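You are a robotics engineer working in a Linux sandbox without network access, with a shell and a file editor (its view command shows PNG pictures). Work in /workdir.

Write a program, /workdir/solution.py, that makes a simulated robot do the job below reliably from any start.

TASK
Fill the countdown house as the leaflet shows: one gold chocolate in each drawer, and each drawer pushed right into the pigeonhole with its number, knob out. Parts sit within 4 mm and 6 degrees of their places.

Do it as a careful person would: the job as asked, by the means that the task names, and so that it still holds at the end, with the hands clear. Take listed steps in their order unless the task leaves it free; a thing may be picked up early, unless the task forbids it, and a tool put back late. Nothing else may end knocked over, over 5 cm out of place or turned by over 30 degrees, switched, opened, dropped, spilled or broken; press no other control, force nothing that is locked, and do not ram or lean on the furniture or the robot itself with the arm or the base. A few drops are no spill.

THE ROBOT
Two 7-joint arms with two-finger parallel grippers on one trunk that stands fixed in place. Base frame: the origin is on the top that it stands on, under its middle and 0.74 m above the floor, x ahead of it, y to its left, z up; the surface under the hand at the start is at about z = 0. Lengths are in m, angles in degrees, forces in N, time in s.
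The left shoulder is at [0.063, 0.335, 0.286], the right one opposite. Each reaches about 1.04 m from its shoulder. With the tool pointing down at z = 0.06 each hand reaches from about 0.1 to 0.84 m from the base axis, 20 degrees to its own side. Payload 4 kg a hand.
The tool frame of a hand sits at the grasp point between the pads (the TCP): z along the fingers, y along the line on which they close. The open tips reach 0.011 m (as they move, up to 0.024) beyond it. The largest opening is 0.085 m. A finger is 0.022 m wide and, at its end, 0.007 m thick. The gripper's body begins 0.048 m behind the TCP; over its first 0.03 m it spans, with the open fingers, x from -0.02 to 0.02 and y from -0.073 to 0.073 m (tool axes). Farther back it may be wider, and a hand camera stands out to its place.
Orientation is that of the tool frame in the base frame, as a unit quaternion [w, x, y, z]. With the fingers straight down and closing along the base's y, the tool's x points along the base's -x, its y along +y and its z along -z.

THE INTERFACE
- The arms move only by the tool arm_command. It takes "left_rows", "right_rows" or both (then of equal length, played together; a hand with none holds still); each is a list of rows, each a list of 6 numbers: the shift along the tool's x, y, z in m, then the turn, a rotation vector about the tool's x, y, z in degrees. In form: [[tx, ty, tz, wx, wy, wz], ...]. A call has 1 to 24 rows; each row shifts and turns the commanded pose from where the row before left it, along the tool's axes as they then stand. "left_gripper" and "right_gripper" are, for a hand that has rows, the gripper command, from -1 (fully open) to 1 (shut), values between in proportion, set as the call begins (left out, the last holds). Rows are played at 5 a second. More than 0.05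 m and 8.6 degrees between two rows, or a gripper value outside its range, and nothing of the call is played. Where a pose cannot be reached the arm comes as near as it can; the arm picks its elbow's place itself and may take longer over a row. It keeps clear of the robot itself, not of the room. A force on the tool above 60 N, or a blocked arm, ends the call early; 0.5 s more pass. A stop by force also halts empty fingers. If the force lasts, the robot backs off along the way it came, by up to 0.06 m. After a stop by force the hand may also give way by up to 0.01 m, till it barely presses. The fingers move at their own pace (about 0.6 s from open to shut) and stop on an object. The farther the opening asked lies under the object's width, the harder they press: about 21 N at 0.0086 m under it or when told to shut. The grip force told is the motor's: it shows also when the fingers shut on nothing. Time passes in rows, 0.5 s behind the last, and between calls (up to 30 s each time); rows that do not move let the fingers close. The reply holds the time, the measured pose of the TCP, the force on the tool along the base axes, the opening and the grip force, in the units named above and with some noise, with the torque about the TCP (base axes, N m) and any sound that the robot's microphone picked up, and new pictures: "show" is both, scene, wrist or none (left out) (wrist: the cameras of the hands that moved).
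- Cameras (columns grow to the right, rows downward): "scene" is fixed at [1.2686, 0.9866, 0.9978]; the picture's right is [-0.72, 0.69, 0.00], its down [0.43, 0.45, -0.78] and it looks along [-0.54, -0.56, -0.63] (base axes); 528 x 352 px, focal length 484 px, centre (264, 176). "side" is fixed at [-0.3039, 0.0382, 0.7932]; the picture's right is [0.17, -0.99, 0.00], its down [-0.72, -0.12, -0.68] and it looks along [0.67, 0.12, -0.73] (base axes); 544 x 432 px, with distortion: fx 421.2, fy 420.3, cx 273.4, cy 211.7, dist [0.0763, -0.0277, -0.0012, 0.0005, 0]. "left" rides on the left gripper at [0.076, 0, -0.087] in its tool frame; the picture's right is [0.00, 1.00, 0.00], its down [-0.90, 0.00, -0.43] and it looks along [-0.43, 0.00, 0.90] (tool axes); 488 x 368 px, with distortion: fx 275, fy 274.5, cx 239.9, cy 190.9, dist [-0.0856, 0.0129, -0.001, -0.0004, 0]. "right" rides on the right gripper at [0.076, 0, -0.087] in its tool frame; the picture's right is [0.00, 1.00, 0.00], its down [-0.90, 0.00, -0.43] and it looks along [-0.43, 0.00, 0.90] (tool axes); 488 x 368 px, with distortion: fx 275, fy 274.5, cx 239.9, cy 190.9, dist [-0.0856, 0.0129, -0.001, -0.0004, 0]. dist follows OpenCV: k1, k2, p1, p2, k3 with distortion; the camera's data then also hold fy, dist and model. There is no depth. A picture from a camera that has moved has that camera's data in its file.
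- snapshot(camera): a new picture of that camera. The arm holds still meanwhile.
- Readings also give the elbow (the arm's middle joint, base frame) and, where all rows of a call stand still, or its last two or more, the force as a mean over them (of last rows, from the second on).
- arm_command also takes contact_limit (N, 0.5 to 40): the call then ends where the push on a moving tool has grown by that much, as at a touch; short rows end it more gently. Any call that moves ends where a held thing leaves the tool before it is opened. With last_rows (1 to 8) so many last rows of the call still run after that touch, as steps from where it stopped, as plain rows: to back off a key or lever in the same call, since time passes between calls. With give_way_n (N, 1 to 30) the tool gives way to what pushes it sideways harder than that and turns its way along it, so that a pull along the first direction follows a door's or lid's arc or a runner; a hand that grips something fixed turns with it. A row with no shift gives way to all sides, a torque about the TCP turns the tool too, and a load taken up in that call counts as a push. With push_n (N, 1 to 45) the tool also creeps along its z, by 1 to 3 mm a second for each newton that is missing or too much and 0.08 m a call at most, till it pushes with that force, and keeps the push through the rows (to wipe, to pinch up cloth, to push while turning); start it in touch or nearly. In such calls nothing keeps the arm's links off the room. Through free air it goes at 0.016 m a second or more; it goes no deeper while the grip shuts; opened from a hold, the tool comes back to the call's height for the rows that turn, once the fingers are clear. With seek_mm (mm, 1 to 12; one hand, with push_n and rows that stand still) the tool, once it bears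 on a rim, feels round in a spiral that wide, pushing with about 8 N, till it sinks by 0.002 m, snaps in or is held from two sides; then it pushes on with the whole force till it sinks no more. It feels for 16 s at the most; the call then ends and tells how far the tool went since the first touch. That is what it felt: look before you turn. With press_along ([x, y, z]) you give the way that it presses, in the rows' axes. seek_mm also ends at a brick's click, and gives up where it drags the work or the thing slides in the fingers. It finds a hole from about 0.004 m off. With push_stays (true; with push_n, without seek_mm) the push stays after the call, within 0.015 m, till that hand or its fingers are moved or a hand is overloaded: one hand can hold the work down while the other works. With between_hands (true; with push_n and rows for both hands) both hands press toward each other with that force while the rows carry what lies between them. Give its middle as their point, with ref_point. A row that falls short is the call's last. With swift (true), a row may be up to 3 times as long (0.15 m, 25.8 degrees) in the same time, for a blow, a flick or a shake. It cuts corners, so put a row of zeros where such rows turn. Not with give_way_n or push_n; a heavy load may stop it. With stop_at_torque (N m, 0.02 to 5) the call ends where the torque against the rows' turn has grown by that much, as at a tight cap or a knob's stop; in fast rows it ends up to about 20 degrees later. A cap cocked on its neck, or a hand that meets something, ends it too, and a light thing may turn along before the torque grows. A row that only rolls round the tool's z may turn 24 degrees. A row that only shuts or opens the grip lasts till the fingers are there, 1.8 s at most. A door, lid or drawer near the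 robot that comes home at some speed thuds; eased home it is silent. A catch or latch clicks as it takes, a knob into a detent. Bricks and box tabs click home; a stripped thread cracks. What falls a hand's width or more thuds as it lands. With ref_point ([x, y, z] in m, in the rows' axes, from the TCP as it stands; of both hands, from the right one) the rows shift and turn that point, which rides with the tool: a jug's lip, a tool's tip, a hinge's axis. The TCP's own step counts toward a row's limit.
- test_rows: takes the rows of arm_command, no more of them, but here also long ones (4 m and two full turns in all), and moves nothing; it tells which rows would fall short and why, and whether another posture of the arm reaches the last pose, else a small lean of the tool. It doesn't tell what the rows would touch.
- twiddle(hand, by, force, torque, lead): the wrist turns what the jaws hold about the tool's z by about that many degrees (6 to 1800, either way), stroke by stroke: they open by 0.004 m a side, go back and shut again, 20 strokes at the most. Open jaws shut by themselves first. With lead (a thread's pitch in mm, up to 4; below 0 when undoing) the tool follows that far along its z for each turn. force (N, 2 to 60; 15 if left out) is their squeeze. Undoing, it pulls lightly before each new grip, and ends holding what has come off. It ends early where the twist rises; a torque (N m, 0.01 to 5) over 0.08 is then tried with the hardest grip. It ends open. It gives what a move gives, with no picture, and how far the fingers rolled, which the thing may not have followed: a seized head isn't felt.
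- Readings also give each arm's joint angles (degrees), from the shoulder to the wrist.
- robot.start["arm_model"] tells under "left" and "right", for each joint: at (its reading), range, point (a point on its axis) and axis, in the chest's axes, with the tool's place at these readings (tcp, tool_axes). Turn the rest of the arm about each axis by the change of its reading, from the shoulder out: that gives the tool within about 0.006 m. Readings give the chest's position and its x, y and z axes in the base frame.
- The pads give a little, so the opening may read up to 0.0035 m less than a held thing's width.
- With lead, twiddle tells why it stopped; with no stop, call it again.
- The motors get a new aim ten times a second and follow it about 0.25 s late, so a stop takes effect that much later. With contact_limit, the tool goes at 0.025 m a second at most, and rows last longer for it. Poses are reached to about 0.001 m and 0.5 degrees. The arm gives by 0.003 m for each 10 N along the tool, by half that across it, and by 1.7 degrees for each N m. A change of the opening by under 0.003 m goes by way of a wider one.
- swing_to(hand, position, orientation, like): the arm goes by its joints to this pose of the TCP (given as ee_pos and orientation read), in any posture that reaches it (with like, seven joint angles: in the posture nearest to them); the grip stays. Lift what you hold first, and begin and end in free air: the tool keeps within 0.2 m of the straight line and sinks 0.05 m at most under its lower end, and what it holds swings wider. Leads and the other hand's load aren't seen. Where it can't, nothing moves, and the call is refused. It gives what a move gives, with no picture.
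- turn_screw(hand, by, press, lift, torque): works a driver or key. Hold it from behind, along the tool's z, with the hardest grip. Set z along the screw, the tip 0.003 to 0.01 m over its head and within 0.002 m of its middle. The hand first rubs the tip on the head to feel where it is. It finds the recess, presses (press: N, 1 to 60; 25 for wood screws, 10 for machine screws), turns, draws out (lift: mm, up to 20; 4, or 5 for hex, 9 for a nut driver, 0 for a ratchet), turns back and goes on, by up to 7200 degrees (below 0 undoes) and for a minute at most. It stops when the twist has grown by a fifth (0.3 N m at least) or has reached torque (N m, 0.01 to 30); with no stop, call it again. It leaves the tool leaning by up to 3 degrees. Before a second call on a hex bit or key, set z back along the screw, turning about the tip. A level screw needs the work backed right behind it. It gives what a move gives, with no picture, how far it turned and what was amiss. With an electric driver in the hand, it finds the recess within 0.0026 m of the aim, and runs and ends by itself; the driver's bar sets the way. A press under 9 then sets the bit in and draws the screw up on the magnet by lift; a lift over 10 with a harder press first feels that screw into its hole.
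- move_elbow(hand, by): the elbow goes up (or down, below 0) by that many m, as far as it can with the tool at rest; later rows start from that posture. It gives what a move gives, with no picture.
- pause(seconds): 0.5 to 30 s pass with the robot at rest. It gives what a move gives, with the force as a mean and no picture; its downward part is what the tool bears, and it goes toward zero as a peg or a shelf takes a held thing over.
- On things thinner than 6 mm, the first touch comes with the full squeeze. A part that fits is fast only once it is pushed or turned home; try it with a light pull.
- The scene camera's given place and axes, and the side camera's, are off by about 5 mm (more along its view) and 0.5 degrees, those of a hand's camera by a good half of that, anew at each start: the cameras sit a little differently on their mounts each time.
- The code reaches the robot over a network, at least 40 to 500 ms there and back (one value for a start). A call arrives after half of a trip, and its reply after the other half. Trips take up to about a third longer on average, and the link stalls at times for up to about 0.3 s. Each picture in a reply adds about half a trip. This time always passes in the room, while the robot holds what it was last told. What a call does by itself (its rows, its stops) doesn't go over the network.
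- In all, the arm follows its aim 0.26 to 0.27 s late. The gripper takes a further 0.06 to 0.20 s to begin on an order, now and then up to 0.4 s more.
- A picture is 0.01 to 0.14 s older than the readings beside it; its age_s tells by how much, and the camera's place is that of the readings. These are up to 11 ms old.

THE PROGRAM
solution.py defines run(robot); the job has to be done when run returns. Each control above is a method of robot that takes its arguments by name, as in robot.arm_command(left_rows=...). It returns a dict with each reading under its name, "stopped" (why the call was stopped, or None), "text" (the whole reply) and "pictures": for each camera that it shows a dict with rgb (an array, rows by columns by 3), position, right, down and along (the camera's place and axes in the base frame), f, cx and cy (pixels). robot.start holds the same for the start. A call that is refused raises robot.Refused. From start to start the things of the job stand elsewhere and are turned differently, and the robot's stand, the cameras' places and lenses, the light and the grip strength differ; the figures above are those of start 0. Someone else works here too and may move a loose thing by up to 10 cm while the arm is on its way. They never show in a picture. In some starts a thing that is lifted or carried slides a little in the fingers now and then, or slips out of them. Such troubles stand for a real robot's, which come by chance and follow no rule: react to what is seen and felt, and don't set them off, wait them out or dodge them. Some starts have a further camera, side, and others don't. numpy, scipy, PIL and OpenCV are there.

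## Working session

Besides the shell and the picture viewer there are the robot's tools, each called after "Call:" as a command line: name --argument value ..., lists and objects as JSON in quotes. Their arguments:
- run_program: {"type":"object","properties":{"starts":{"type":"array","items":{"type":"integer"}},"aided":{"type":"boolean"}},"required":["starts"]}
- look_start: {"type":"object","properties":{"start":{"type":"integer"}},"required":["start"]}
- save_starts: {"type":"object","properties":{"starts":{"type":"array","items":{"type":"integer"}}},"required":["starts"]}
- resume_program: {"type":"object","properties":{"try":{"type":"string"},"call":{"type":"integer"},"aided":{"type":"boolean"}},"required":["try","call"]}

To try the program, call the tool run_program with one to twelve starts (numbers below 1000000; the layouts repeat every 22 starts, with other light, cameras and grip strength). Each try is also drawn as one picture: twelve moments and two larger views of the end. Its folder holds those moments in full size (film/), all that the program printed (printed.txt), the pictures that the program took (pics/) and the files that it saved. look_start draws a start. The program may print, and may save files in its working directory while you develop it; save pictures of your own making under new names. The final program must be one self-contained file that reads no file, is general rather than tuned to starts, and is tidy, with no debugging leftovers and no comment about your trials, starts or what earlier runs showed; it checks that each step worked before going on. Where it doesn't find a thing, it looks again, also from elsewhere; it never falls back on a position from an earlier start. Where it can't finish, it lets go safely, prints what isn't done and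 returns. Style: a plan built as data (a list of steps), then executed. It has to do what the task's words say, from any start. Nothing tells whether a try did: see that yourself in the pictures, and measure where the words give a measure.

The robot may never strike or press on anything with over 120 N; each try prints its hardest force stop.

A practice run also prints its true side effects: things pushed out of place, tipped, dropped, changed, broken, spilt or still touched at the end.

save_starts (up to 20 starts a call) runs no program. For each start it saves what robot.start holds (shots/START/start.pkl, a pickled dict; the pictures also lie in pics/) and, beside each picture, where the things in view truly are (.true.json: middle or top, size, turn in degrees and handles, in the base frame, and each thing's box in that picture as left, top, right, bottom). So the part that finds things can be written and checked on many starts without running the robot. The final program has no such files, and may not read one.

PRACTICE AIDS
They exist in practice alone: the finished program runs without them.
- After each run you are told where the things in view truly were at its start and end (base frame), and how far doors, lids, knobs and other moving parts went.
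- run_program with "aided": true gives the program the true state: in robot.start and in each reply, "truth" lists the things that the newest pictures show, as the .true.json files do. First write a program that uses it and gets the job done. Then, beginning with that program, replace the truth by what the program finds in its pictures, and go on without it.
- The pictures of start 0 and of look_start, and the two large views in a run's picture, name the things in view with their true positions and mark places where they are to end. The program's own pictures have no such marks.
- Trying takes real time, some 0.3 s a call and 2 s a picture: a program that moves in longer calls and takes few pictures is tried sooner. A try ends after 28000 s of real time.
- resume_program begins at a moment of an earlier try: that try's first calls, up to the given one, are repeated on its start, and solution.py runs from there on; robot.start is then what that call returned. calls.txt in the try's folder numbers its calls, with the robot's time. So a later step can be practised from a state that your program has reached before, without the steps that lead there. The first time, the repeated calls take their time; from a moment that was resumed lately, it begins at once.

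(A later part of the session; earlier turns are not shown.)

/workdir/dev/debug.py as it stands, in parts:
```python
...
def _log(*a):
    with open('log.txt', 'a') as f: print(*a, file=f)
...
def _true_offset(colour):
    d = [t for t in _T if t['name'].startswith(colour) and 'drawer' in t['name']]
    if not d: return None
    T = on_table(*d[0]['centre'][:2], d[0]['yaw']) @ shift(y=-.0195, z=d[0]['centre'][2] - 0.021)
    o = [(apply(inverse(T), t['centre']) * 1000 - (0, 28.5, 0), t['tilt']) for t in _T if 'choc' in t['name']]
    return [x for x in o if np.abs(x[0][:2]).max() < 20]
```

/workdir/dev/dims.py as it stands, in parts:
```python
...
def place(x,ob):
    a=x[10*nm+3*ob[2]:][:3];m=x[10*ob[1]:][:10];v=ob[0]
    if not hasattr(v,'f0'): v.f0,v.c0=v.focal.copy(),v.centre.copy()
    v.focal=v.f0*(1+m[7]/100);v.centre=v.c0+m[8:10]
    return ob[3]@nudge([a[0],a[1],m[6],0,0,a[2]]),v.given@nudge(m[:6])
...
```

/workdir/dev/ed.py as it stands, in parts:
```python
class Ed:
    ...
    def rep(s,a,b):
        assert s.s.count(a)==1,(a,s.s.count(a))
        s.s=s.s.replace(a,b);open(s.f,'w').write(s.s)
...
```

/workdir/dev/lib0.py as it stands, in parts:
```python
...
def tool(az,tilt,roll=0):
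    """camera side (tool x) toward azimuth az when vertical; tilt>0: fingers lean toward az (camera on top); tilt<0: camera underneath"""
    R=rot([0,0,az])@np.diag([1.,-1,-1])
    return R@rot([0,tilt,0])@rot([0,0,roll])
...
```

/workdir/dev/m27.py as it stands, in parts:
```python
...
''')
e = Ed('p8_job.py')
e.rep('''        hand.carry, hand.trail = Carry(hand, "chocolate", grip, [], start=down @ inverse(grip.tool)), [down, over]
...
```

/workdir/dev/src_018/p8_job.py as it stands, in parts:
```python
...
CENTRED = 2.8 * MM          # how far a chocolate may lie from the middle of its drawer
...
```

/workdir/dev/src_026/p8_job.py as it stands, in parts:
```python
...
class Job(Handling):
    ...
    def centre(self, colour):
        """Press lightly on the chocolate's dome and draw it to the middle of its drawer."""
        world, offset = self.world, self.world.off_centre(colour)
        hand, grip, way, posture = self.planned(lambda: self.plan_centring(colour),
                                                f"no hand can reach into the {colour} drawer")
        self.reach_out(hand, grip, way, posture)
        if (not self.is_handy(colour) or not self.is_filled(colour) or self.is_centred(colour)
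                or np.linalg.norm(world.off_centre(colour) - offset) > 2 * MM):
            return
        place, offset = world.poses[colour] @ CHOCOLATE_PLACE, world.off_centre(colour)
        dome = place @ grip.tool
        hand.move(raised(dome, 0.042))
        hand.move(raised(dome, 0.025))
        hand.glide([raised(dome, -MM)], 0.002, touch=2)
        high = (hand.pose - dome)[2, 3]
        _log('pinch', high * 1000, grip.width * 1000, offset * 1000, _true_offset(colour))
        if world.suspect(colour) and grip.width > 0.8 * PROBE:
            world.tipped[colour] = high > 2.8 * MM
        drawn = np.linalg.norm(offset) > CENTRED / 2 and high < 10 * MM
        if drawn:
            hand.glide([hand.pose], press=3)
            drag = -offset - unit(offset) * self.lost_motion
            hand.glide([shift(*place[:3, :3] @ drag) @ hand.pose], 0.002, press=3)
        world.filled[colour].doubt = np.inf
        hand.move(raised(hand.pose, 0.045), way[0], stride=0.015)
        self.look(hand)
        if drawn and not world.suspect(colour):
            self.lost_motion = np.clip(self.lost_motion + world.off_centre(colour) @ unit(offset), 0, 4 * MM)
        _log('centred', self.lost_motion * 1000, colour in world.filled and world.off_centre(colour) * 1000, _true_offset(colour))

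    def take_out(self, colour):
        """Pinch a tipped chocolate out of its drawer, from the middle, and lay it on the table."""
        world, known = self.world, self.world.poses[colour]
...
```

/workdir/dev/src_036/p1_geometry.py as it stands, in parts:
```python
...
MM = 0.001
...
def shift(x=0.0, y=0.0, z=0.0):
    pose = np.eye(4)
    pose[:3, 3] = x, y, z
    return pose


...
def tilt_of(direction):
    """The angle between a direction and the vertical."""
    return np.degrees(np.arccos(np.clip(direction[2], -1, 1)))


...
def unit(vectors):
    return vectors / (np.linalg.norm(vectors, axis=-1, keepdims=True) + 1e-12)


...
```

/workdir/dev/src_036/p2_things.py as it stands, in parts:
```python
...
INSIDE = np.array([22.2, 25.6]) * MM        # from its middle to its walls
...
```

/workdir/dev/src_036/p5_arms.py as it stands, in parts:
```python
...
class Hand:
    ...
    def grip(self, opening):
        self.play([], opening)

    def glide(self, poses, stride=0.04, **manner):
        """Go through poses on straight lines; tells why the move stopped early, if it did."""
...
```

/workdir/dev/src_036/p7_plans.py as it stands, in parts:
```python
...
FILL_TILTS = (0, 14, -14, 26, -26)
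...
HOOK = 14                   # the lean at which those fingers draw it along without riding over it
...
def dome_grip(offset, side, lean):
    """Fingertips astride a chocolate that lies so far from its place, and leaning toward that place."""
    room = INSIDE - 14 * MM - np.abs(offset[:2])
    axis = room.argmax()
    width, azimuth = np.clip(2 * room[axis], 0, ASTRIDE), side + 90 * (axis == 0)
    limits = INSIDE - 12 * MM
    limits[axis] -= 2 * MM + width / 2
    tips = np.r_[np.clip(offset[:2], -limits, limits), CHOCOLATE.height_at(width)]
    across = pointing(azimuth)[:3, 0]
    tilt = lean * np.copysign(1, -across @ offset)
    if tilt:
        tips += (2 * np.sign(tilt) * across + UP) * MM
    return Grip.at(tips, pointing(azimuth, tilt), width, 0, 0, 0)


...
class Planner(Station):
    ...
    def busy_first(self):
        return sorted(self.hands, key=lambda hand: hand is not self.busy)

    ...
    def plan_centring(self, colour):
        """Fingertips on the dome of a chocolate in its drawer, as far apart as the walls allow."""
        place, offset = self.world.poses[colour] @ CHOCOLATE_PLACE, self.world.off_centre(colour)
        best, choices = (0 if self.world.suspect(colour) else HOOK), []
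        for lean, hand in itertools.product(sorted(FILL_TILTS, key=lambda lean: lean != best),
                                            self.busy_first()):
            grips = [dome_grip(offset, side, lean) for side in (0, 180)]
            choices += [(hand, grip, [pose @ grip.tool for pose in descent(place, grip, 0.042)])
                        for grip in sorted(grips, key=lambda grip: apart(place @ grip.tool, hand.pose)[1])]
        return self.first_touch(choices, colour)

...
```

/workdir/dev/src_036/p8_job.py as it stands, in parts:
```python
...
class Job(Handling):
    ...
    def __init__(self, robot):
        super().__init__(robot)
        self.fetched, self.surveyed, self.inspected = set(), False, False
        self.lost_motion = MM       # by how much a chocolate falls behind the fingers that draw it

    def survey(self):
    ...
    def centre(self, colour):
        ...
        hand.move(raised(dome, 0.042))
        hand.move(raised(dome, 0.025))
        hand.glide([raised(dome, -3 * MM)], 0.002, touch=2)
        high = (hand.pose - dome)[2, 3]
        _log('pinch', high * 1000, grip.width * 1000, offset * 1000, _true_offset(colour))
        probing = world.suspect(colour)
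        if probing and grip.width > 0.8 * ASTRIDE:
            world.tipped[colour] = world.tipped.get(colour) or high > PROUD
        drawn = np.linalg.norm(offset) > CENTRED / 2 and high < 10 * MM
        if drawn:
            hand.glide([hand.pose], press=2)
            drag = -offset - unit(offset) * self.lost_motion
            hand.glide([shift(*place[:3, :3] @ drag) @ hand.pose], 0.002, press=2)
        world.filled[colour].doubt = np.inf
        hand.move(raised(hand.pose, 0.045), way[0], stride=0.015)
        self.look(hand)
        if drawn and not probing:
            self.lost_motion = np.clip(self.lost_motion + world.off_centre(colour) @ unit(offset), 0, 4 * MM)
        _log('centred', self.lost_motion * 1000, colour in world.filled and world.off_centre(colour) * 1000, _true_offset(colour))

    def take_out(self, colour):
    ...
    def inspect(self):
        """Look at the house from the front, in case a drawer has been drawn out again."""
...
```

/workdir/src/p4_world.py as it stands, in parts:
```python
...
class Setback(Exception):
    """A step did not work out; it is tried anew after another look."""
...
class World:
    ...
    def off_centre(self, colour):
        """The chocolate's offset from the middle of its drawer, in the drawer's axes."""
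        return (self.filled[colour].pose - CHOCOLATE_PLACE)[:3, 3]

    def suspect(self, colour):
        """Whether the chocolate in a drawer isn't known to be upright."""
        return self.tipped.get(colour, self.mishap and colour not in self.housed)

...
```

```bash
cd /workdir; cat src/p4_world.py; cat dev/t8.py; cat dev/core.py; cat dev/rp.py
```

```text
# ---------------------------------------------------------------- what is known of the table

TABLE = boxes(((-2000, 2000), (-2000, 2000), (-500, 0)))
CELL, CELLS, CORNER = 0.01, (130, 170), np.array([-0.2, -0.85, 0])
CELL_PLACES = CORNER + CELL * np.argwhere(np.ones(CELLS + (1,)))
CENTRED = 2.4 * MM          # how far from the middle of its drawer a chocolate may be left
SHIFTED = 2.9 * MM          # and how far from there it may slide while the drawer is carried


class Setback(Exception):
    """A step did not work out; it is tried anew after another look."""


class Impasse(Setback):
    """No way is found to do a step as things stand; it waits till something has been moved."""


class Known(dict):
    """What is known of each thing; to need what isn't known is a setback."""

    def __missing__(self, name):
        raise Setback(f"{name} has been lost from sight")


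def shape_of(name):
    return SHAPES[name.split()[0]]


def upright(pose):
    return pose[2, 2] > 0.9999 and pose[2, 3] < 5 * MM


class World:
    """Where the things were last seen, and which parts of the table are bare."""

    def __init__(self):
        self.poses = Known()        # of the things that stand on the table
        self.blur = {}              # how far off each of these poses may be
        self.filled = Known()       # the contents of each filled drawer
        self.staged = {}            # where each drawer was found to have room to be worked at
        self.housed = {}            # how many millimetres each drawer in the house stands out
        self.lost = {}              # about where each thing is that has been lost from sight
        self.fallen = set()         # the things of which it isn't known how they lie
        self.mishap = False         # whether anything has fallen, so that chocolates may lie tipped
        self.tipped = {}            # whether the chocolate in a drawer was felt to lie so
        self.numbers = itertools.count()
        self.top = np.zeros(CELLS, bool)        # where the table's top has ever shown
        self.bare = np.zeros(CELLS, bool)       # where it showed when last looked at

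    def chocolates(self):
        return [name for name in self.poses if name.startswith("chocolate")]

    def good_chocolates(self):
        return [name for name in self.chocolates() if upright(self.poses[name]) and name not in self.fallen]

    def off_centre(self, colour):
        """The chocolate's offset from the middle of its drawer, in the drawer's axes."""
        return (self.filled[colour].pose - CHOCOLATE_PLACE)[:3, 3]

    def suspect(self, colour):
        """Whether the chocolate in a drawer isn't known to be upright."""
        return self.tipped.get(colour, self.mishap and colour not in self.housed)

    def centred(self, colour):
        return (colour in self.filled and not self.suspect(colour)
                and np.linalg.norm(self.off_centre(colour)) <= CENTRED)

    def forget(self, name):
        if name in self.poses:
            self.lost[name] = apply(self.poses.pop(name), shape_of(name).middle)

    def forget_contents(self, colour):
        self.filled.pop(colour, None)
        self.tipped.pop(colour, None)

    def note_fall(self, name, place):
        """Doubt all that was known of a thing that has come down somewhere about a place."""
        self.forget_contents(name)
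        self.housed.pop(name, None)
        self.fallen.add(name)
        self.lost[name], self.mishap = place * (1, 1, 0), True

    @contextmanager
    def supposing(self, name, pose):
        poses = self.poses
        self.poses = Known({**poses, name: pose})
        try:
            yield
        finally:
            self.poses = poses

    def hole(self, colour):
        return self.poses["house"] @ pigeonhole(colour)

    def solids(self, *spared):
        poses = dict(self.poses)
        if "house" in poses:
            poses.update({colour: in_hole(self.hole(colour), out) for colour, out in self.housed.items()})
        return sum((shape_of(name).blocks.at(pose) for name, pose in poses.items()
                    if name not in spared), NOTHING)

    def is_bare(self, points):
        cells = np.rint((points - CORNER)[:, :2] / CELL).astype(int)
        return self.bare[tuple(np.clip(cells, 0, np.subtract(CELLS, 1)).T)].all()

    def over_table(self, pose):
        """Whether a pose is at this table, and not beyond it or at a neighbouring one."""
        return (np.linalg.norm(CELL_PLACES[self.top.ravel(), :2] - pose[:2, 3], axis=1) < 0.088).sum() >= 8

    def in_drawer(self, name):
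        """Whether a chocolate that was taken for a loose one lies in a drawer."""
        middle = apply(self.poses[name], CHOCOLATE.middle)
        return any(np.linalg.norm((apply(pose, DRAWER.middle) - middle)[:2]) < 0.028
                   for other, pose in self.poses.items() if other in COLOURS and upright(pose))

    def blur_of(self, view, pose):
        return max(view.doubt, 1 / view.scale(pose[:3, 3]))

    def note(self, name, pose, blur):
        """Take a pose unless a sharper picture has shown the thing at that same place."""
        if name in self.poses and blur > 1.5 * self.blur[name]:
            if np.linalg.norm(apply(pose - self.poses[name], shape_of(name).middle)) < 3 * blur + 3 * MM:
                return
        self.poses[name], self.blur[name] = pose, blur

    def glimpses(self, view, colour):
        """Places where a picture shows enough of a drawer's colour for it to be there."""
        hiders = view.hiders + self.solids(colour)
        return [place for place in view.blobs(colour, DRAWER.middle[2], 0.0008, 0.008)
                if not hiders.hide(place, view.eye)[0] and self.over_table(shift(*place))]

    def observe(self, view, hiders=NOTHING, held=None):
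        cells = np.flatnonzero(view.shows(CELL_PLACES))
        table = view.read(view.paint("table"), view.project(CELL_PLACES[cells])) > 0
        self.top.flat[cells[table]] = True
        for name in ("house", "leaflet") + COLOURS:
            if name not in self.housed and name != held:
                self.follow(view, name, hiders + self.solids(name))
        for colour in COLOURS:
            if colour in self.poses and upright(self.poses[colour]):
                self.follow_contents(view, colour, hiders + self.solids(colour))
        self.follow_chocolates(view, hiders + self.solids(*self.chocolates()))
        if not view.doubt:
            seen = ~(hiders + self.solids()).grown(0.004).hide(CELL_PLACES[cells], view.eye)
            self.bare.flat[cells[seen]] = table[seen]

    def follow(self, view, name, hiders):
        """Bring a thing's pose up to date, or forget it where its place is seen to be empty."""
        known, share = self.poses.get(name), 0
        if known is not None:
            share = Sighting(view, SHAPES[name], known, 1.5, hiders).share
            blur = self.blur_of(view, known)
            if not upright(known):
                if share > 0.4 and blur < 0.8 * MM:
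                    find = find_lying(view, SHAPES[name], known, hiders)
                    self.note(name, find.pose if find.holds(0.5, 0.4) else known, blur)
                return
        if share >= 0.6:
            turns = (0,)
            if blur < 0.8 * self.blur[name] and self.blur[name] > (1 if name in COLOURS else 4) * MM:
                turns = (0, 90, 180, 270) if name in COLOURS else (0, 180)
            find = find_again(view, name, known, hiders, turns)
            if find.holds(0.55, 0.55):
                return self.note(name, find.pose, blur)
        if name in COLOURS:
            find = find_drawer(view, name, hiders)
        else:
            find = find_landmark(view, name, hiders) if known is None or share > 0.8 else None
        if find and self.over_table(find.pose) and (known is None or share > 0.8 or find.support > 0.75):
            self.note(name, find.pose, self.blur_of(view, find.pose))
        elif share > 0.8 and not view.doubt:
            self.forget(name)

    def follow_contents(self, view, colour, hiders):
        pose = self.poses[colour]
        if self.blur_of(view, pose) < 1.3 * MM and Find(view, SHAPES[colour], pose, hiders).holds(0.5):
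            contents = Contents(view, pose, hiders)
            if contents.full and contents.doubt < 1.5 * self.filled.get(colour, contents).doubt:
                self.filled[colour] = contents
            elif contents.empty:
                self.forget_contents(colour)

    def follow_chocolates(self, view, hiders):
        unseen = self.chocolates()
        for pose in filter(self.over_table, find_chocolates(view, hiders)):
            same = [name for name in unseen
                    if np.linalg.norm(apply(pose - self.poses[name], CHOCOLATE.middle)) < 0.02]
            name, *doubles = same or [f"chocolate {next(self.numbers)}"]
            unseen = [other for other in unseen if other not in same]
            for double in doubles:
                self.forget(double)
            if same and name not in self.fallen and not upright(self.poses[name]):
                pose = find_lying(view, CHOCOLATE, self.poses[name], hiders).pose
            elif not upright(pose) or (self.mishap and not same):
                self.fallen.add(name)
            self.note(name, pose, self.blur_of(view, pose))
        for name in unseen if not view.doubt else ():
            find = Find(view, CHOCOLATE, self.poses[name], hiders)
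            if find.share > 0.9 and find.paint < 0.4 and (upright(find.pose) or find.support < 0.5):
                self.forget(name)
        for name in filter(self.in_drawer, self.chocolates()):
            self.forget(name)


exec(open('/workdir/dev/core.py').read())
class R: pass
def setup(s):
    r=R();r.start=pickle.load(open(f'../shots/{s}/start.pkl','rb'));j=Job(r);w=j.world;T=truth(s)
    v=View(r.start['pictures']['scene']);w.observe(v);off=shift(*np.mean([(tpose(T[c+' little drawer'])-w.poses[c])[:3,3] for c in COLOURS if c in w.poses],0));w.poses['leaflet']=off@w.poses['leaflet']
    ch=[off@w.poses.pop(n) for n in w.chocolates()]
    if len(ch)<8:
        C=np.array([t['centre'] for t in T['choc']]);ch=[shift(*c[:2],.004) for c in list(C)+[C[6]+C[3]-C[2]]]
    for n,t in T.items():
        if n!='choc': w.note(n.split()[0].replace('countdown','house'),tpose(t),0)
    for i,P in enumerate(ch): w.note(f'chocolate {i}',P,0)
    P=CELL_PLACES;C=np.array([c[:3,3] for c in ch])
    v.pose=off@v.pose
    hid=(w.solids()+j.robot_blocks()).grown(.008).hide(P,v.eye);tab=v.read(cv2.morphologyEx(v.paint('table'),cv2.MORPH_CLOSE,np.ones((5,5))),v.project(P))>0
    ty=min((90,135,180),key=lambda a:abs(wrap(a-yaw_of(w.poses['leaflet']))));n=turn(z=ty)[:3,1]
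    D=np.array([w.poses[c][:3,3] for c in COLOURS])
    w.bare.flat[:]=(np.linalg.norm(P[:,None]-C,axis=2).min(1)>.045)&np.where(hid,P@n>(D@n).min()-.04,tab)
    j.choose_parks()
    return j
if __name__=='__main__':
  for s in map(int,sys.argv[1:]):
    j=setup(s);w=j.world;out=f'{s}:'
    for c in COLOURS:
      t=time.process_time();out+=' | '
      try:
        for _ in range(5):
            k=j.planned(lambda:j.plan_staging(c,_>0),'NOFETCH')
            if not k: break
            j.busy=k.hand;w.poses[k.name]=k.ending[-1];out+='F%s%.0f/%.0f/%.0f%s '%(k.hand.side[0],k.grip.width*1000,k.grip.cost,k.height*100,'!'*j.strained)
        k=j.planned(lambda:j.plan_fill(c,w.poses[c]),'NOFILL');j.busy=k.hand;w.forget(k.name);out+='C%s%.0f/%.0f%s '%(k.hand.side[0],np.degrees(np.arccos(-k.grip.tool[2,2])),k.height*100,'!'*j.strained)
        w.filled[c]=R();w.filled[c].pose=CHOCOLATE_PLACE
        if j.strained or not j.first(j.slides(c)):
          for _ in range(4):
            k=j.planned(lambda:j.plan_staging(c,True),'NOFETCH2')
            if not k: break
            j.busy=k.hand;w.poses[c]=k.ending[-1];out+='G%s%.0f/%.0f/%.0f%s '%(k.hand.side[0],k.grip.width*1000,k.grip.cost,k.height*100,'!'*j.strained)
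        k=j.planned(lambda:j.first(j.slides(c)),'NOSLIDE');j.busy=k.hand;w.forget(c);w.housed[c]=max(3,-(inverse(w.hole(c))@k.ending[-1])[1,3]*1000);out+='S%s%.0f/%.0f%s '%(k.hand.side[0],np.degrees(np.arccos(-k.grip.tool[2,2])),k.height*100,'!'*j.strained)
        h,g,_,_=j.planned(lambda:j.plan_push(c),'NOPUSH');out+='P%s%.0f%s '%(h.side[0],np.degrees(np.arccos(-g.tool[2,2])),'!'*j.strained);w.housed[c]=0
      except Setback as e: out+=str(e);w.forget(c)
      out+='%.0fs'%(time.process_time()-t)
    print(out,flush=True)
import glob as _g,pickle,time,sys
sys.path.insert(0,'/workdir/dev')
for _f in sorted(_g.glob('/workdir/src/p*.py')): exec(compile(open(_f).read(),_f,'exec'))
from mont import mont
from tr import truth
np.set_printoptions(suppress=True,linewidth=170,precision=2)
_log=lambda *a:None;_six=lambda a,b:np.r_[(inverse(a)@b)[:3,3]*1000,turn_between(a,b)]
def L(run,k): return pickle.load(open(f'/workdir/runs/{run}/p{k:03d}.pkl','rb'))
def tpose(t):
    T=on_table(*t['centre'][:2],t['yaw'])
    return T@shift(y=-.0195) if 'drawer' in t['name'] else T
def draw(v,items,s=2):
    im=cv2.resize(v.image.astype(np.uint8)[...,::-1]*(0.6+0.4*v.clear[...,None]),None,fx=s,fy=s,interpolation=cv2.INTER_CUBIC).clip(0,255).astype(np.uint8)
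    for sh,T in items:
        P,W=sh.edges(apply(inverse(T),v.eye))
        for u in v.project(apply(T,P)): cv2.circle(im,tuple(((u+.5)*s-.5).round().astype(int)),1,(255,0,255),-1)
        for nm,P in sh.paints(apply(inverse(T),v.eye))[1:]:
            for u in v.project(apply(T,P)): cv2.circle(im,tuple(((u+.5)*s-.5).round().astype(int)),1,(255,255,0),-1)
    return im
def V(p,mount=None):
    m=mount if mount is not None else p.get('mount')
    return View(p,np.eye(4) if m is None else m,p['opening'])
def wdraw(v,poses,s=1.5,k=None):
    im=draw(v,[(shape_of(n),T) for n,T in poses.items()],s)
    if k is not None: cv2.putText(im,str(k),(8,24),0,0.8,(0,255,255),2)
    return im
exec(open('/workdir/dev/core.py').read())
class R: pass
def replay(run,k):
    """A Job in the state that it had just before view k."""
    s=int(run.split('start')[1]);p=L(run,k);r=R()
    import os
    r.start=pickle.load(open(f'/workdir/shots/{s if os.path.exists(f"/workdir/shots/{s}") else s%22}/start.pkl','rb'))
    j=Job(r);j.hands[0].reading.update(p['last'])
    for n,v in p['world'].items():
        if isinstance(v,dict): getattr(j.world,n).update(v)
        else: setattr(j.world,n,v)
    for c,d in list(j.world.filled.items()):
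        o=R();o.__dict__.update(d);j.world.filled[c]=o
    j.choose_parks()
    j.busy=j.hands[p['cam']=='right'];j.surveyed=True
    return j
```

```bash
cd /workdir; ls; ls runs 2>/dev/null | tail -30; cat dev/ends.txt | tail -12; cat dev/t61.py; cat dev/debug.py; cat dev/mk.sh dev/clean.sh; nproc
```

```text
dev
pics
runs
shots
solution.py
src
start0
034_start311
034_start314
034_start316
034_start321
034_start323
034_start324
034_start325
034_start328
035_start440
035_start441
035_start442
035_start443
035_start444
035_start445
035_start446
035_start447
035_start448
035_start449
035_start450
036_start451
036_start452
036_start453
036_start454
036_start455
036_start456
036_start457
036_start458
036_start459
036_start460
036_start461
450 H .211 -.152 157 | red .303 -.157 .107 156; c .298 -.165 .101; orange .249 -.134 .107 157; c .299 -.166 .051; yellow .197 -.111 .107 157; c .139 -.096 .051; green .144 -.089 .107 157; c .194 -.12 .051; teal .303 -.157 .057 157; c .245 -.142 .101; blue .251 -.135 .057 156; c .246 -.142 .051; purple .196 -.112 .057 157; c .14 -.097 .101; pink .143 -.089 .057 157
451 H .235 -.214 109 | red .292 -.286 .107 109; c .283 -.29 .101; orange .274 -.232 .107 109; c .247 -.178 .101; yellow .256 -.177 .107 109; c .264 -.234 .051; green .236 -.122 .107 109; c .226 -.124 .051; teal .292 -.287 .057 109; c .265 -.234 .101; blue .274 -.232 .057 109; c .227 -.125 .101; purple .255 -.177 .057 109; c .271 -.296 .051; pink .236 -.122 .057 109
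452 H .228 -.126 149 | red .318 -.143 .107 149; c .162 -.07 .051; orange .269 -.114 .107 149; c .263 -.12 .101; yellow .219 -.084 .107 149; c .263 -.121 .051; green .17 -.055 .107 149; c .216 -.092 .051; teal .319 -.144 .057 149; c .314 -.151 .101; blue .269 -.114 .057 149; c .312 -.15 .051; purple .219 -.084 .057 149; c .166 -.062 .101; pink .17 -.054 .057 149
453 H .244 .042 69 | red .242 -.05 .107 69; c .234 -.046 .101; orange .263 .004 .107 69; c .256 .008 .101; yellow .284 .058 .107 69; c .297 .116 .101; green .305 .112 .107 69; c .234 -.046 .051; teal .242 -.05 .057 69; c .274 .061 .101; blue .263 .004 .057 69; c .254 .008 .051; purple .284 .057 .057 69; c .275 .061 .051; pink .305 .112 .057 69
454 H .251 -.123 124 | red .324 -.178 .107 124; c .284 -.133 .101; orange .293 -.13 .107 124; c .22 -.038 .101; yellow .26 -.082 .107 124; c .318 -.183 .051; green .228 -.034 .107 124; c .253 -.088 .051; teal .325 -.178 .057 124; c .317 -.183 .101; blue .293 -.131 .057 124; c .253 -.087 .101; purple .26 -.081 .057 124; c .221 -.038 .051; pink .228 -.034 .057 123
455 H .212 -.129 152 | red .304 -.142 .107 152; c .3 -.151 .101; orange .252 -.115 .107 153; c .196 -.095 .101; yellow .202 -.088 .107 152; c .248 -.123 .051; green .15 -.061 .107 152; teal .304 -.143 .057 152; c .249 -.124 .101; blue .253 -.115 .057 152; c .301 -.151 .051; purple .202 -.088 .057 152; c .198 -.096 .051; pink .149 -.061 .057 152; c .144 -.068 .051
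456 H .363 .083 -173 | red .447 .124 .107 -173; c .446 .114 .101; orange .389 .117 .107 -173; c .392 .108 .101; yellow .332 .11 .107 -173; c .274 .096 .051; green .274 .104 .107 -173; c .333 .101 .051; teal .447 .124 .057 -173; c .334 .101 .101; blue .389 .117 .057 -173; c .277 .096 .101; purple .33 .11 .057 -173; c .391 .108 .051; pink .273 .103 .057 -173
457 H .265 -.183 139 | red .35 -.217 .107 139; c .344 -.224 .101; orange .308 -.18 .107 139; c .302 -.186 .101; yellow .264 -.141 .107 139; c .214 -.11 .101; green .22 -.103 .107 139; c .303 -.187 .051; teal .352 -.218 .057 139; c .257 -.147 .101; blue .308 -.179 .057 139; c .213 -.108 .051; purple .264 -.141 .057 139; c .344 -.225 .051; pink .22 -.102 .057 138
458 H .268 -.166 133 | red .35 -.209 .107 132; c .342 -.214 .101; orange .311 -.166 .107 133; c .263 -.127 .101; yellow .271 -.123 .107 133; c .225 -.086 .101; green .232 -.08 .107 133; c .265 -.128 .051; teal .349 -.208 .057 132; c .303 -.173 .101; blue .31 -.165 .057 132; c .225 -.086 .051; purple .271 -.123 .057 132; c .342 -.214 .051; pink .232 -.08 .057 132
459 H .229 -.112 121 | red .3 -.17 .107 121; c .263 -.124 .101; orange .271 -.121 .107 121; c .203 -.026 .101; yellow .241 -.071 .107 121; c .263 -.125 .051; green .211 -.022 .107 121; c .203 -.027 .051; teal .301 -.17 .057 122; c .292 -.174 .101; blue .271 -.12 .057 121; c .233 -.075 .101; purple .24 -.071 .057 121; c .293 -.174 .051; pink .211 -.022 .057 121
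460 H .253 -.126 148 | red .344 -.146 .107 148; c .339 -.153 .101; orange .295 -.115 .107 148; yellow .246 -.085 .107 148; green .196 -.053 .107 148; c .191 -.061 .051; teal .343 -.146 .057 148; c .289 -.122 .101; blue .295 -.115 .057 148; purple .245 -.084 .057 148; pink .197 -.054 .057 148
461 H .228 -.151 142 | red .316 -.179 .107 142; c .264 -.152 .101; orange .271 -.144 .107 142; c .174 -.081 .101; yellow .224 -.108 .107 142; c .266 -.151 .051; green .179 -.073 .107 142; c .173 -.079 .051; teal .316 -.18 .057 142; c .311 -.185 .101; blue .27 -.144 .057 142; c .219 -.117 .101; purple .224 -.108 .057 142; c .31 -.186 .051; pink .179 -.073 .057 142
exec(open('/workdir/dev/core.py').read())
import glob,json
from PIL import Image
np.set_printoptions(precision=1,suppress=True)
def seq(run,colour,lo,hi):
    print(run,colour);last=None
    for f in sorted(glob.glob(f'/workdir/runs/{run}/pics/*.png')):
        n=int(f.split('/')[-1][:3])
        if not lo<=n<=hi: continue
        p=json.load(open(f[:-3]+'json'));p['rgb']=np.array(Image.open(f).convert('RGB'))
        v=View(p,np.eye(4),0.012);fd=find_drawer(v,colour,NOTHING)
        if fd is None: print(n,'none');continue
        fd=find_unplaced(v,SHAPES[colour],fd.pose,NOTHING)
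        c=Contents(v,fd.pose);tool=v.pose@inverse(CAMERA)
        print(n,f.split('_')[-1][:-4],'drawer',fd.pose[:2,3]*1000,'%.0f'%yaw_of(fd.pose),c.full,(c.pose-CHOCOLATE_PLACE)[:2,3]*1000,'tool z',(fd.pose[:3,:3].T@tool[:3,2]).round(2).tolist(),'tool x',(fd.pose[:3,:3].T@tool[:3,0]).round(1).tolist())
seq(*eval(sys.argv[1]))


# ---- development logging
import pickle as _pk, time as _tm
np.set_printoptions(suppress=True, linewidth=200, precision=1)
_N = [0]
def _six(a, b):
    return np.r_[(inverse(a) @ b)[:3, 3] * 1000, turn_between(a, b)]
def _log(*a):
    with open('log.txt', 'a') as f: print(*a, file=f)
def _plain(w):
    d = {k: dict(v) if isinstance(v, dict) else v for k, v in w.__dict__.items() if k != 'numbers'}
    d['filled'] = {k: dict(v.__dict__) for k, v in d['filled'].items()}
    return d
_oldview = Hand.view
def _view(self):
    r = self.robot.snapshot(camera=self.side); self.reading.update(r); p = r["pictures"][self.side]
    d = dict(p); d.update(cam=self.side, mount=self.mount, opening=self.opening, tool=self.pose, truth=r.get('truth'),
                          world=_plain(_W[0]) if _W else None,
                          last={k: v for k, v in self.reading.items() if k not in ('pictures', 'arm_model', 'text')})
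    _pk.dump(d, open(f'p{_N[0]:03d}.pkl', 'wb')); _log('  view', _N[0], self.side); _N[0] += 1
    _T[:] = r.get('truth') or []
    return View(p, np.eye(4) if self.mount is None else self.mount, self.opening)
Hand.view = _view
_W = []; _T = []; _C = [0]
_oldinit = World.__init__
def _init(self):
    _oldinit(self); _W[:] = [self]
World.__init__ = _init
_oldcall = Hand.call
def _call(self, control, **a):
    try:
        return _oldcall(self, control, **a)
    finally:
        r = self.reading
        _log(f"    {r['time_s']:.1f}s cpu {_tm.process_time():.0f}", self.side, 'swing' if 'like' in a else len(a[self.side + '_rows']), self.pose[:3, 3] * 1000, self.posture.round(),
             (self.posture - a['like']).round() if 'like' in a else '', 'open %.1f %.0fN' % (self.opening * 1000, r[self.side + '_grip_force']), r[self.side + '_force'], (r['stopped'] or '')[:90], [l for l in r.get('text', '').split('\n') if 'sound' in l or 'heard' in l] or '')
Hand.call = _call
_oldglide = Hand.glide
def _glide(self, poses, *a, **k):
    r = _oldglide(self, poses, *a, **k)
    with open('log.txt', 'a') as f: print('          err', _six(poses[-1], self.pose), k.get('touch', ''), file=f)
    return r
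Hand.glide = _glide
def _true_offset(colour):
    d = [t for t in _T if t['name'].startswith(colour) and 'drawer' in t['name']]
    if not d: return None
    T = on_table(*d[0]['centre'][:2], d[0]['yaw']) @ shift(y=-.0195, z=d[0]['centre'][2] - 0.021)
    o = [(apply(inverse(T), t['centre']) * 1000 - (0, 28.5, 0), t['tilt']) for t in _T if 'choc' in t['name']]
    return [x for x in o if np.abs(x[0][:2]).max() < 20]
#!/bin/bash
cd /workdir; cat src/p*.py "$@" > solution.py; python -c "import ast;ast.parse(open('solution.py').read())"
#!/bin/bash
cd /workdir; cat src/p*.py | grep -v '^ *_log(' > solution.py; python -c "import ast;ast.parse(open('solution.py').read())"; grep -n '_six\b\|_log' solution.py; wc -l solution.py
2
```

```bash
cd /workdir/dev; cat > m28.py <<'EOF'
from ed import Ed
import inspect
print(inspect.getsource(Ed))
EOF
PYTHONPATH=. python m28.py; cat m27.py | head -30; cat t57.py; export OMP_NUM_THREADS=1; python t57.py 034 | tail -60
```

```text
class Ed:
    def __init__(s,f): s.f='/workdir/src/'+f;s.s=open(s.f).read()
    def rep(s,a,b):
        assert s.s.count(a)==1,(a,s.s.count(a))
        s.s=s.s.replace(a,b);open(s.f,'w').write(s.s)
    def span(s,a,b,new):
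        i=s.s.index(a);j=len(s.s) if b is None else s.s.index(b,i)
        s.s=s.s[:i]+new+s.s[j:];open(s.f,'w').write(s.s)

from ed import Ed
e = Ed('p1_geometry.py')
e.span('    def contain(', '    def hide(', '')
e = Ed('p2_things.py')
e.span('    def width_at(', '    def height_at(', '')
e = Ed('p3_vision.py')
e.rep('''        return pose, [Sighting(view, CHOCOLATE, refine([view], CHOCOLATE, pose, hiders, (0.5,) * 3 + (0,) * 3),
                               1.5, hiders) for view in views]
''', '''        closest = {view: refine([view], CHOCOLATE, pose, hiders, (0.5, 0.5, 0.5, 0, 0, 0)) for view in views}
        return pose, [Sighting(view, CHOCOLATE, closest[view], 1.5, hiders) for view in views]
''')
e = Ed('p6_station.py')
e.rep('''                    find = find_unplaced(view, SHAPES[name], find_again(view, name, pose, hiders).pose, hiders)
''', '''                    rough = find_again(view, name, pose, hiders).pose
                    find = find_unplaced(view, SHAPES[name], rough, hiders)
''')
e = Ed('p7_plans.py')
e.rep('''"""Fingertips whose foremost edge is so far before the drawer and lowest edge so far under the knob's axis."""''',
      '''"""Fingertips that end so far before the drawer and so far under the knob's axis."""''')
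e.rep('''            moving = [Leg([approach[-1], way[0]], grip.width, room, min(lying.gap(room), 0.5 * MM) - MM, load),
''', '''            margin = min(lying.gap(room), 0.5 * MM) - MM
            moving = [Leg([approach[-1], way[0]], grip.width, room, margin, load),
''')
e.rep('''                 if apart(pose, hole)[0] < effort - 0.27 and self.effort(colour, pose, slides) < effort - 0.15)
''', '''                 if apart(pose, hole)[0] < effort - 0.27
                 and self.effort(colour, pose, slides) < effort - 0.15)
''')
e.rep('''                rest = raised(rest, max(0, 2 * MM - fingers(grip.width).at(rest @ grip.tool).corners()[..., 2].min()))
''', '''                tips = fingers(grip.width).at(rest @ grip.tool).corners()[..., 2].min()
                rest = raised(rest, max(0, 2 * MM - tips))
exec(open('/workdir/dev/core.py').read())
import re,glob
np.set_printoptions(precision=1)
for d in sorted(sum((glob.glob(f'/workdir/runs/{a}*') for a in sys.argv[1:]),[])):
    run=d[14:];ls=open(d+'/log.txt').read().split('\n');v=0
    for i,l in enumerate(ls):
        m=re.match(r'\s+view (\d+)',l)
        if m: v=int(m.group(1))
        if l.startswith('STEP'): col=[c for c in COLOURS if ' '+c+' ' in l]
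        if l.startswith('pinch '):
            j=next(k for k in range(i,len(ls)) if 'view' in ls[k])
            if j-i<6: continue
            A,B=L(run,v)['truth'],L(run,v+1)['truth']
            def get(T):
                dr=[t for t in T if t['name'].startswith(col[0])][0]
                ch=[t for t in T if 'choc' in t['name'] and np.linalg.norm(np.subtract(t['centre'],dr['centre']))<.03]
                return tpose(dr)@CHOCOLATE_PLACE,(np.array(ch[0]['centre']) if ch else None)
            (Pa,ca),(Pb,cb)=get(A),get(B)
            if ca is None or cb is None: continue
            R=Pa[:3,:3].T
            pos=lambda l:np.array(re.search(r'\[([^\]]*)\]',l).group(1).split(),float)
            f=re.findall(r'\[([^\]]*)\]',ls[i+3])[2]
            print(run,col[0][:3],'w',l.split()[2][:4],'off',(R@(ca-Pa[:3,3])*1000)[:2],'hand',(R@(pos(ls[i+3])-pos(ls[i+1])))[:2],'choc',(R@(cb-ca)*1000)[:2],'drawer',(R@(Pb-Pa)[:3,3]*1000)[:2],'end',(apply(inverse(Pb),cb)*1000)[:2],f)
034_start311 blu w 12.0 off [-1.6 -0.9] hand [2.5 0.7] choc [1.1 1.9] drawer [0. 0.] end [-0.5  1. ] -1.3, 0.1, 0.5
034_start321 yel w 12.0 off [4.3 1.3] hand [-3.3 -1.3] choc [-4.7 -1.7] drawer [0. 0.] end [-0.4 -0.4] 0.0, -0.3, 0.2
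034_start321 tea w 12.0 off [4.6 1.3] hand [-5.  -0.6] choc [-3.5  0.8] drawer [0. 0.] end [1.1 2.1] -0.2, -0.5, 2.9
034_start321 tea w 12.0 off [1.1 2.1] hand [-2.2 -4.3] choc [-2.1 -2.9] drawer [0. 0.] end [-1.  -0.8] -1.1, -0.1, 1.2
034_start321 blu w 12.0 off [ 0.9 -3.2] hand [-1.2  4. ] choc [-1.9  4.6] drawer [0. 0.] end [-1.   1.4] 0.7, -0.2, 1.5
034_start321 pur w 12.0 off [-4.4  0.2] hand [ 4.6 -0.4] choc [ 3.6 -2.2] drawer [0. 0.] end [-0.7 -2. ] -0.6, 0.2, 0.7
034_start324 yel w 12.0 off [-5. -1.] hand [6.  0.7] choc [5.3 1.8] drawer [0. 0.] end [0.4 0.8] -0.4, -0.4, 2.0
034_start324 gre w 12.0 off [-1.4  3.1] hand [ 1.7 -4. ] choc [ 1.8 -4.1] drawer [0. 0.] end [ 0.4 -1. ] 0.6, -1.2, 0.9
034_start324 pur w 12.0 off [-5.4 -0.6] hand [ 5.9 -0.2] choc [6.1 1.6] drawer [0. 0.] end [0.7 1. ] 0.7, 0.1, 1.6
034_start328 yel w 12.0 off [ 2.  -2.9] hand [-2.3  3.5] choc [-3.6  3.6] drawer [0. 0.] end [-1.5  0.7] 0.0, 0.7, 0.4
```

```bash
cd /workdir; cat src/p6_station.py; for s in 451 452 455; do echo == $s; cat runs/036_start$s/printed.txt; done
```

```text
# ---------------------------------------------------------------- the robot at its table

class Station:
    """The two hands and what they know: looking around, and getting to places safely."""

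    def __init__(self, robot):
        self.robot, self.world = robot, World()
        reading = dict(robot.start)
        self.hands = [Hand(robot, reading, side) for side in HANDS]
        self.busy = None            # the hand that moved last

    def other(self, hand):
        return self.hands[hand is self.hands[0]]

    def backward(self):
        """The way toward the wall that the house and the leaflet turn their backs on."""
        return unit(sum((pose[:3, 1] for name, pose in self.world.poses.items()
                         if name in ("house", "leaflet")), np.zeros(3)))

    def choose_parks(self):
        """Let each hand wait away from the other where the room is open on its side."""
        for hand, limits in zip(self.hands, ((0, 70), (-70, 0))):
            hand.arm.set_park(np.clip(azimuth_of(-self.backward()), *limits))

    def fixtures(self, hand):
        """What a hand must avoid besides the things: the robot itself and the room behind them."""
        idle, back = self.other(hand).arm, self.backward()
        blocks = MAST + hand.arm.column + idle.column + idle.body(idle.parked).grown(0.015)
        if back.any():
            limit = max(arm.shoulder @ back for arm in (hand.arm, idle)) + 0.16
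            frame = shift(*back * limit) @ turn(z=azimuth_of(back))
            blocks += boxes(((0, 500), (-1500, 1500), (0, 1500)), frame=frame)
        return blocks

    def room(self, hand, *spared):
        return self.world.solids(*spared) + self.fixtures(hand)

    def posture_through(self, hand, legs, room):
        """A posture at the first pose of these legs from which the arm gets through all of them."""
        poses = [pose for leg in legs for pose in leg.poses]
        return next((posture for posture in hand.arm.postures(poses[0])
                     if hand.arm.follow(poses, posture, room)), None)

    def hands_for(self, place):
        return sorted(self.hands, key=lambda hand: np.linalg.norm(hand.arm.shoulder - place))

    def robot_blocks(self, *spared):
        return sum((hand.arm.column + (NOTHING if hand in spared else hand.arm.body(hand.posture))
                    for hand in self.hands), MAST)

    def rise(self, hand):
        """Draw a hand out from among the things, by the way with the most room that the arm can go."""
        room, untried = self.room(hand), list(range(5))
        while hand.pose[2, 3] < SAFE_HEIGHT - 0.02:
            pose = hand.pose
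            inward = shift(*unit((hand.arm.shoulder - pose[:3, 3]) * (1, 1, 0)) * 0.04)
            ways = [[pose, clear, hand.arm.aloft(clear)] for clear in (
                pose, pose @ shift(z=-0.04), raised(pose, 0.05), raised(pose, 0.15),
                inward @ raised(pose, 0.06))]

            def merit(index):
                gap = Leg(between(ways[index], 0.015)[1:], hand.opening, room).gap()
                return gap > 0, hand.arm.follow(ways[index], hand.posture, NOTHING, 0), round(gap, 2)

            if not untried:
                raise Setback(f"the {hand.side} hand can't be drawn clear")
            untried.remove(best := max(untried, key=merit))
            hand.glide(ways[best][1:])

    def park(self, hand):
        if apart(hand.pose, hand.arm.park)[0] > 0.01:
            self.rise(hand)
            hand.swing(hand.arm.park, hand.arm.parked)

    def swing(self, hand, pose, posture):
        self.park(self.other(hand))
        self.rise(hand)
        self.busy = hand
        hand.swing(pose, posture)

    def look(self, hand, held=None, load=NOTHING):
        view = hand.view()
        view.hiders = self.robot_blocks(hand) + load
        self.world.mishap |= hand.carry is not None and not hand.holds(hand.carry.grip)
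        self.world.observe(view, view.hiders, held)
        return view

    def visit(self, hand, poses):
        """Take a picture from the first of these poses that the hand can get to."""
        room = self.room(hand)
        for pose in poses:
            top = hand.arm.aloft(pose) if pose[2, 3] < SAFE_HEIGHT else pose
            leg = Leg([top, pose], hand.opening, room, 0.025)
            posture = self.posture_through(hand, [leg], room) if leg.gap() >= 0 else None
            if posture is not None:
                self.swing(hand, top, posture)
                if top is not pose:
                    hand.move(pose)
                return self.look(hand)
        return None

    def look_at(self, target, distance=0.45, aside=0):
        """Look down on a place with the nearer hand."""
        for hand in self.hands_for(target):
            ahead = azimuth_of(target - hand.arm.shoulder) + aside
            view = self.visit(hand, (looking(target, ahead + angle, tilt, distance)
                                     for angle in (0, 40, -40) for tilt in (12, 25, 0, -15, 38)))
            if view:
                return view
        return None

    def look_about(self, target):
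        """Close pictures of a place from up to three sides, past the house and the leaflet."""
        screens, views = self.world.solids(*COLOURS, *self.world.chocolates()), []
        for hand in self.hands_for(target):
            for azimuth in azimuth_of(target - hand.arm.shoulder) + np.array([0, 120, 240]):
                poses = (looking(target, azimuth + angle, tilt, 0.22)
                         for tilt in (38, 22, 5, -15) for angle in (0, 30, -30, 55, -55))
                if view := self.visit(hand, (pose for pose in poses
                                             if not screens.hide(target, (pose @ CAMERA)[:3, 3])[0])):
                    views.append(view)
            if len(views) > 1:
                break
        return views

    def sightings(self, hand, target, distance, azimuths):
        """Look at a place from several sides; which things each picture shows, and where."""
        world, seen = self.world, []
        for azimuth in azimuths:
            known = dict(world.poses)
            view = self.visit(hand, (looking(target, azimuth + angle, tilt, distance)
                                     for angle in (0, 25, -25, 45) for tilt in (15, 30, 0, -15)))
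            for name, pose in {**known, **world.poses}.items() if view else ():
                hiders = view.hiders + world.solids(name)
                if name in COLOURS + ("house",) and Find(view, SHAPES[name], pose, hiders).share > 0.5:
                    rough = find_again(view, name, pose, hiders).pose
                    find = find_unplaced(view, SHAPES[name], rough, hiders)
                    if find.holds(0.65, 0.5):
                        seen.append((view, name, find.pose, hiders))
        return seen

    def calibrate(self, hand):
        """Find where a hand's camera sits, from pictures of the same things from all round and close by."""
        house, shoulder = self.world.poses["house"], hand.arm.shoulder
        target = apply(house, (0, -0.1, 0.05))
        outward = (target - shoulder) * (1, 1, 0)
        target = target - unit(outward) * max(np.linalg.norm(outward) - 0.46, 0)
        seen = self.sightings(hand, target, 0.36, yaw_of(house) + np.array([90, 0, 270, 180]))
        if len({id(view) for view, *_ in seen}) < 2:
            raise Setback(f"too little was seen to calibrate the {hand.side} camera")
        hand.mount = calibrate(seen)
        drawers = [apply(pose, DRAWER.middle) for name, pose in self.world.poses.items() if name in COLOURS]
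        if drawers:
            target = min(drawers, key=lambda middle: np.linalg.norm(middle - shoulder))
            azimuths = azimuth_of(target - shoulder) + np.array([0, 120])
            hand.mount = calibrate(seen + self.sightings(hand, target, 0.2, azimuths))


== 451
Setback in the step to have the green drawer at hand: the grip on green failed
Setback in the step to slide the teal drawer into its pigeonhole: stopped in row 10 (right hand): the held thing left the tool
Not done: have no tipped chocolate in the teal drawer
Not done: have the chocolate upright in the middle of the teal drawer
== 452
Setback in the step to put a chocolate into the red drawer: the red drawer isn't as it was
Setback in the step to slide the red drawer into its pigeonhole: the chocolate has slid in the red drawer
Setback in the step to slide the red drawer into its pigeonhole: the chocolate has slid in the red drawer
Setback in the step to slide the pink drawer into its pigeonhole: stopped in row 9 (right hand): the held thing left the tool
Not done: have the chocolate upright in the middle of the pink drawer
== 455
Setback in the step to slide the orange drawer into its pigeonhole: the chocolate has slid in the orange drawer
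Setback in the step to slide the orange drawer into its pigeonhole: the chocolate has slid in the orange drawer
Setback in the step to slide the green drawer into its pigeonhole: the green drawer catches in its pigeonhole
Not done: have the chocolate upright in the middle of the green drawer
```

```bash
cd /workdir/dev; cat > m28.py <<'EOF'
from ed import Ed
e = Ed('p7_plans.py')
e.rep('''    """Fingertips astride a chocolate that lies so far from its place, and leaning toward that place."""
''', '''    """Fingertips astride a chocolate that lies so far from its place, and pointing toward that place."""
''')
e.rep('''    limits = INSIDE - 12 * MM
''', '''    limits = INSIDE - (14 if lean else 12) * MM
''')
e.rep('''        best, choices = (0 if self.world.suspect(colour) else HOOK), []
        for lean, hand in itertools.product(sorted(FILL_TILTS, key=lambda lean: lean != best),
                                            self.busy_first()):
''', '''        leans, choices = (0, HOOK) if self.world.suspect(colour) else (HOOK, 0), []
        for lean, hand in itertools.product(leans if self.strained else leans[:1], self.busy_first()):
''')
e = Ed('p8_job.py')
e.rep('''        self.lost_motion = MM       # by how much a chocolate falls behind the fingers that draw it
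''', '''        self.lost_motion = {}       # how far a chocolate lags behind the fingers that draw it, by their lean
''')
e.rep('''        drawn = np.linalg.norm(offset) > CENTRED / 2 and high < 10 * MM
        if drawn:
            hand.glide([hand.pose], press=2)
            drag = -offset - unit(offset) * self.lost_motion
            hand.glide([shift(*place[:3, :3] @ drag) @ hand.pose], 0.002, press=2)
''', '''        lean, far = round(tilt_of(-grip.tool[:3, 2])), np.linalg.norm(offset)
        drawn, lag = far > CENTRED / 2 and high < 10 * MM, self.lost_motion.get(lean, MM)
        if drawn:
            hand.glide([hand.pose], press=2)
            hand.glide([shift(*place[:3, :3] @ unit(offset) * -(far + lag)) @ hand.pose], 0.002, press=2)
''')
e.rep('''        if drawn and not probing:
            self.lost_motion = np.clip(self.lost_motion + world.off_centre(colour) @ unit(offset), 0, 4 * MM)
        _log('centred', self.lost_motion * 1000, colour in world.filled and world.off_centre(colour) * 1000, _true_offset(colour))
''', '''        if drawn and not world.suspect(colour):
            self.lost_motion[lean] = np.clip(lag + world.off_centre(colour) @ unit(offset), 0, 4 * MM)
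        _log('centred', lean, self.lost_motion, colour in world.filled and world.off_centre(colour) * 1000, _true_offset(colour))
        if np.linalg.norm(world.off_centre(colour)) > max(0.7 * far, CENTRED):
            raise Setback(f"the chocolate in the {colour} drawer hasn't followed the fingers")
''')
EOF
PYTHONPATH=. python m28.py; grep -n "def tilt_of" -A4 ../src/p1_geometry.py; grep -n "def pointing" -A6 ../src/p1_geometry.py; grep -n "INSIDE =\|CHOCOLATE_PLACE =\|DRAWER_HEIGHT" ../src/p2_things.py
cd /workdir; export OMP_NUM_THREADS=1; sed -n 1,400p runs/036_start452/calls.txt | tail -5; python dev/t61.py "'036_start451','teal',60,90" 2>&1 | tail -32
```

```text
75:def tilt_of(direction):
76-    """The angle between a direction and the vertical."""
77-    return np.degrees(np.arccos(np.clip(direction[2], -1, 1)))
78-
79-
99:DRAWER_WIDTH, DRAWER_LENGTH, DRAWER_HEIGHT, KNOB_WIDTH = 50 * MM, 57 * MM, 37 * MM, 14 * MM
100:INSIDE = np.array([22.2, 25.6]) * MM        # from its middle to its walls
101:CHOCOLATE_PLACE = shift(0, 28.5 * MM, 3.5 * MM)
396 1018.6 s arm_command
397 1018.7 s snapshot
398 1023.9 s arm_command
399 1029.6 s swing_to
400 1037.3 s swing_to
036_start451 teal
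64 none
69 none
74 right drawer [ 555.2 -340.2] 75 False [ 1.9 11.8] tool z [-0.05, -0.2, -0.98] tool x [-0.3, -0.9, 0.2]
78 none
83 none
89 right drawer [ 553.7 -347.8] 74 False [3.  1.3] tool z [0.0, -0.0, -1.0] tool x [-0.6, 0.8, -0.0]
```

```bash
cd /workdir; export OMP_NUM_THREADS=1; dev/mk.sh dev/debug.py; for s in 451 452 455; do ls runs/036_start$s/pics | grep png | tail -70 | tr '\n' ' '; echo; done; python dev/t61.py "'036_start451','teal',330,480" 2>&1 | grep True | tail -4;  python dev/t61.py "'036_start452','pink',300,400" 2>&1 | grep True| tail -4
```

```text
461_right.png 468_right.png 470_right.png 475_right.png 477_right.png 482_right.png 484_right.png 492_right.png 494_right.png 501_right.png 503_right.png 510_right.png 512_right.png 519_right.png 521_right.png 529_right.png 531_right.png 536_right.png 538_right.png 545_right.png 547_right.png 554_right.png 558_right.png 563_right.png 565_right.png 572_right.png 576_right.png 580_right.png 585_right.png 590_right.png 594_right.png 602_right.png 604_right.png 611_right.png 616_left.png 621_left.png 623_left.png 630_left.png 635_right.png 639_right.png 644_right.png 649_right.png 653_right.png 661_right.png 663_right.png 668_right.png 672_right.png 676_right.png 678_right.png 680_right.png 688_right.png 690_right.png 695_right.png 699_right.png 703_right.png 708_right.png 712_right.png 717_right.png 725_right.png 727_right.png 734_right.png 739_left.png 743_left.png 745_left.png 752_left.png 754_left.png 760_left.png 764_left.png 768_left.png 773_left.png 
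428_right.png 433_left.png 438_left.png 440_left.png 447_left.png 452_right.png 456_right.png 461_right.png 466_right.png 470_right.png 478_right.png 484_left.png 488_left.png 490_left.png 497_left.png 502_right.png 506_right.png 512_right.png 516_right.png 520_right.png 528_right.png 534_left.png 538_left.png 540_left.png 547_left.png 551_left.png 555_left.png 560_left.png 565_right.png 570_right.png 575_right.png 580_right.png 584_right.png 592_right.png 594_right.png 601_right.png 605_right.png 614_left.png 617_left.png 620_left.png 624_left.png 628_left.png 633_right.png 641_right.png 643_right.png 650_right.png 652_right.png 659_right.png 661_right.png 668_right.png 670_right.png 677_right.png 679_right.png 686_right.png 689_right.png 696_right.png 698_right.png 705_right.png 707_right.png 714_right.png 716_right.png 723_right.png 725_right.png 732_right.png 738_left.png 742_left.png 744_left.png 746_left.png 753_left.png 757_left.png 
410_right.png 412_right.png 417_right.png 419_right.png 426_right.png 428_right.png 435_right.png 437_right.png 445_right.png 450_left.png 455_left.png 457_left.png 460_left.png 463_left.png 465_left.png 468_left.png 471_left.png 478_left.png 480_left.png 483_left.png 488_left.png 491_left.png 498_left.png 502_left.png 506_left.png 511_left.png 515_left.png 520_left.png 528_left.png 533_right.png 538_right.png 540_right.png 542_right.png 544_right.png 552_right.png 556_right.png 560_right.png 565_right.png 569_right.png 573_right.png 582_right.png 587_left.png 591_left.png 593_left.png 600_left.png 606_right.png 610_right.png 615_right.png 619_right.png 623_right.png 631_right.png 637_left.png 641_left.png 643_left.png 645_left.png 647_left.png 654_left.png 659_right.png 663_right.png 669_right.png 673_right.png 677_right.png 685_right.png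 690_left.png 695_left.png 697_left.png 704_left.png 706_left.png 711_left.png 715_left.png 
468 right drawer [ 396.4 -295.4] 127 True [-0.5 13. ] tool z [0.0, 0.44, -0.9] tool x [-0.0, 0.9, 0.4]
470 right drawer [ 396.6 -295.5] 127 True [-1. 13.] tool z [0.0, 0.44, -0.9] tool x [-0.0, 0.9, 0.4]
475 right drawer [ 396.8 -295.5] 127 True [-0.5 13. ] tool z [-0.0, 0.44, -0.9] tool x [0.0, 0.9, 0.4]
477 right drawer [ 396.5 -295.6] 127 True [-0.5 13. ] tool z [0.0, 0.44, -0.9] tool x [-0.0, 0.9, 0.4]
```

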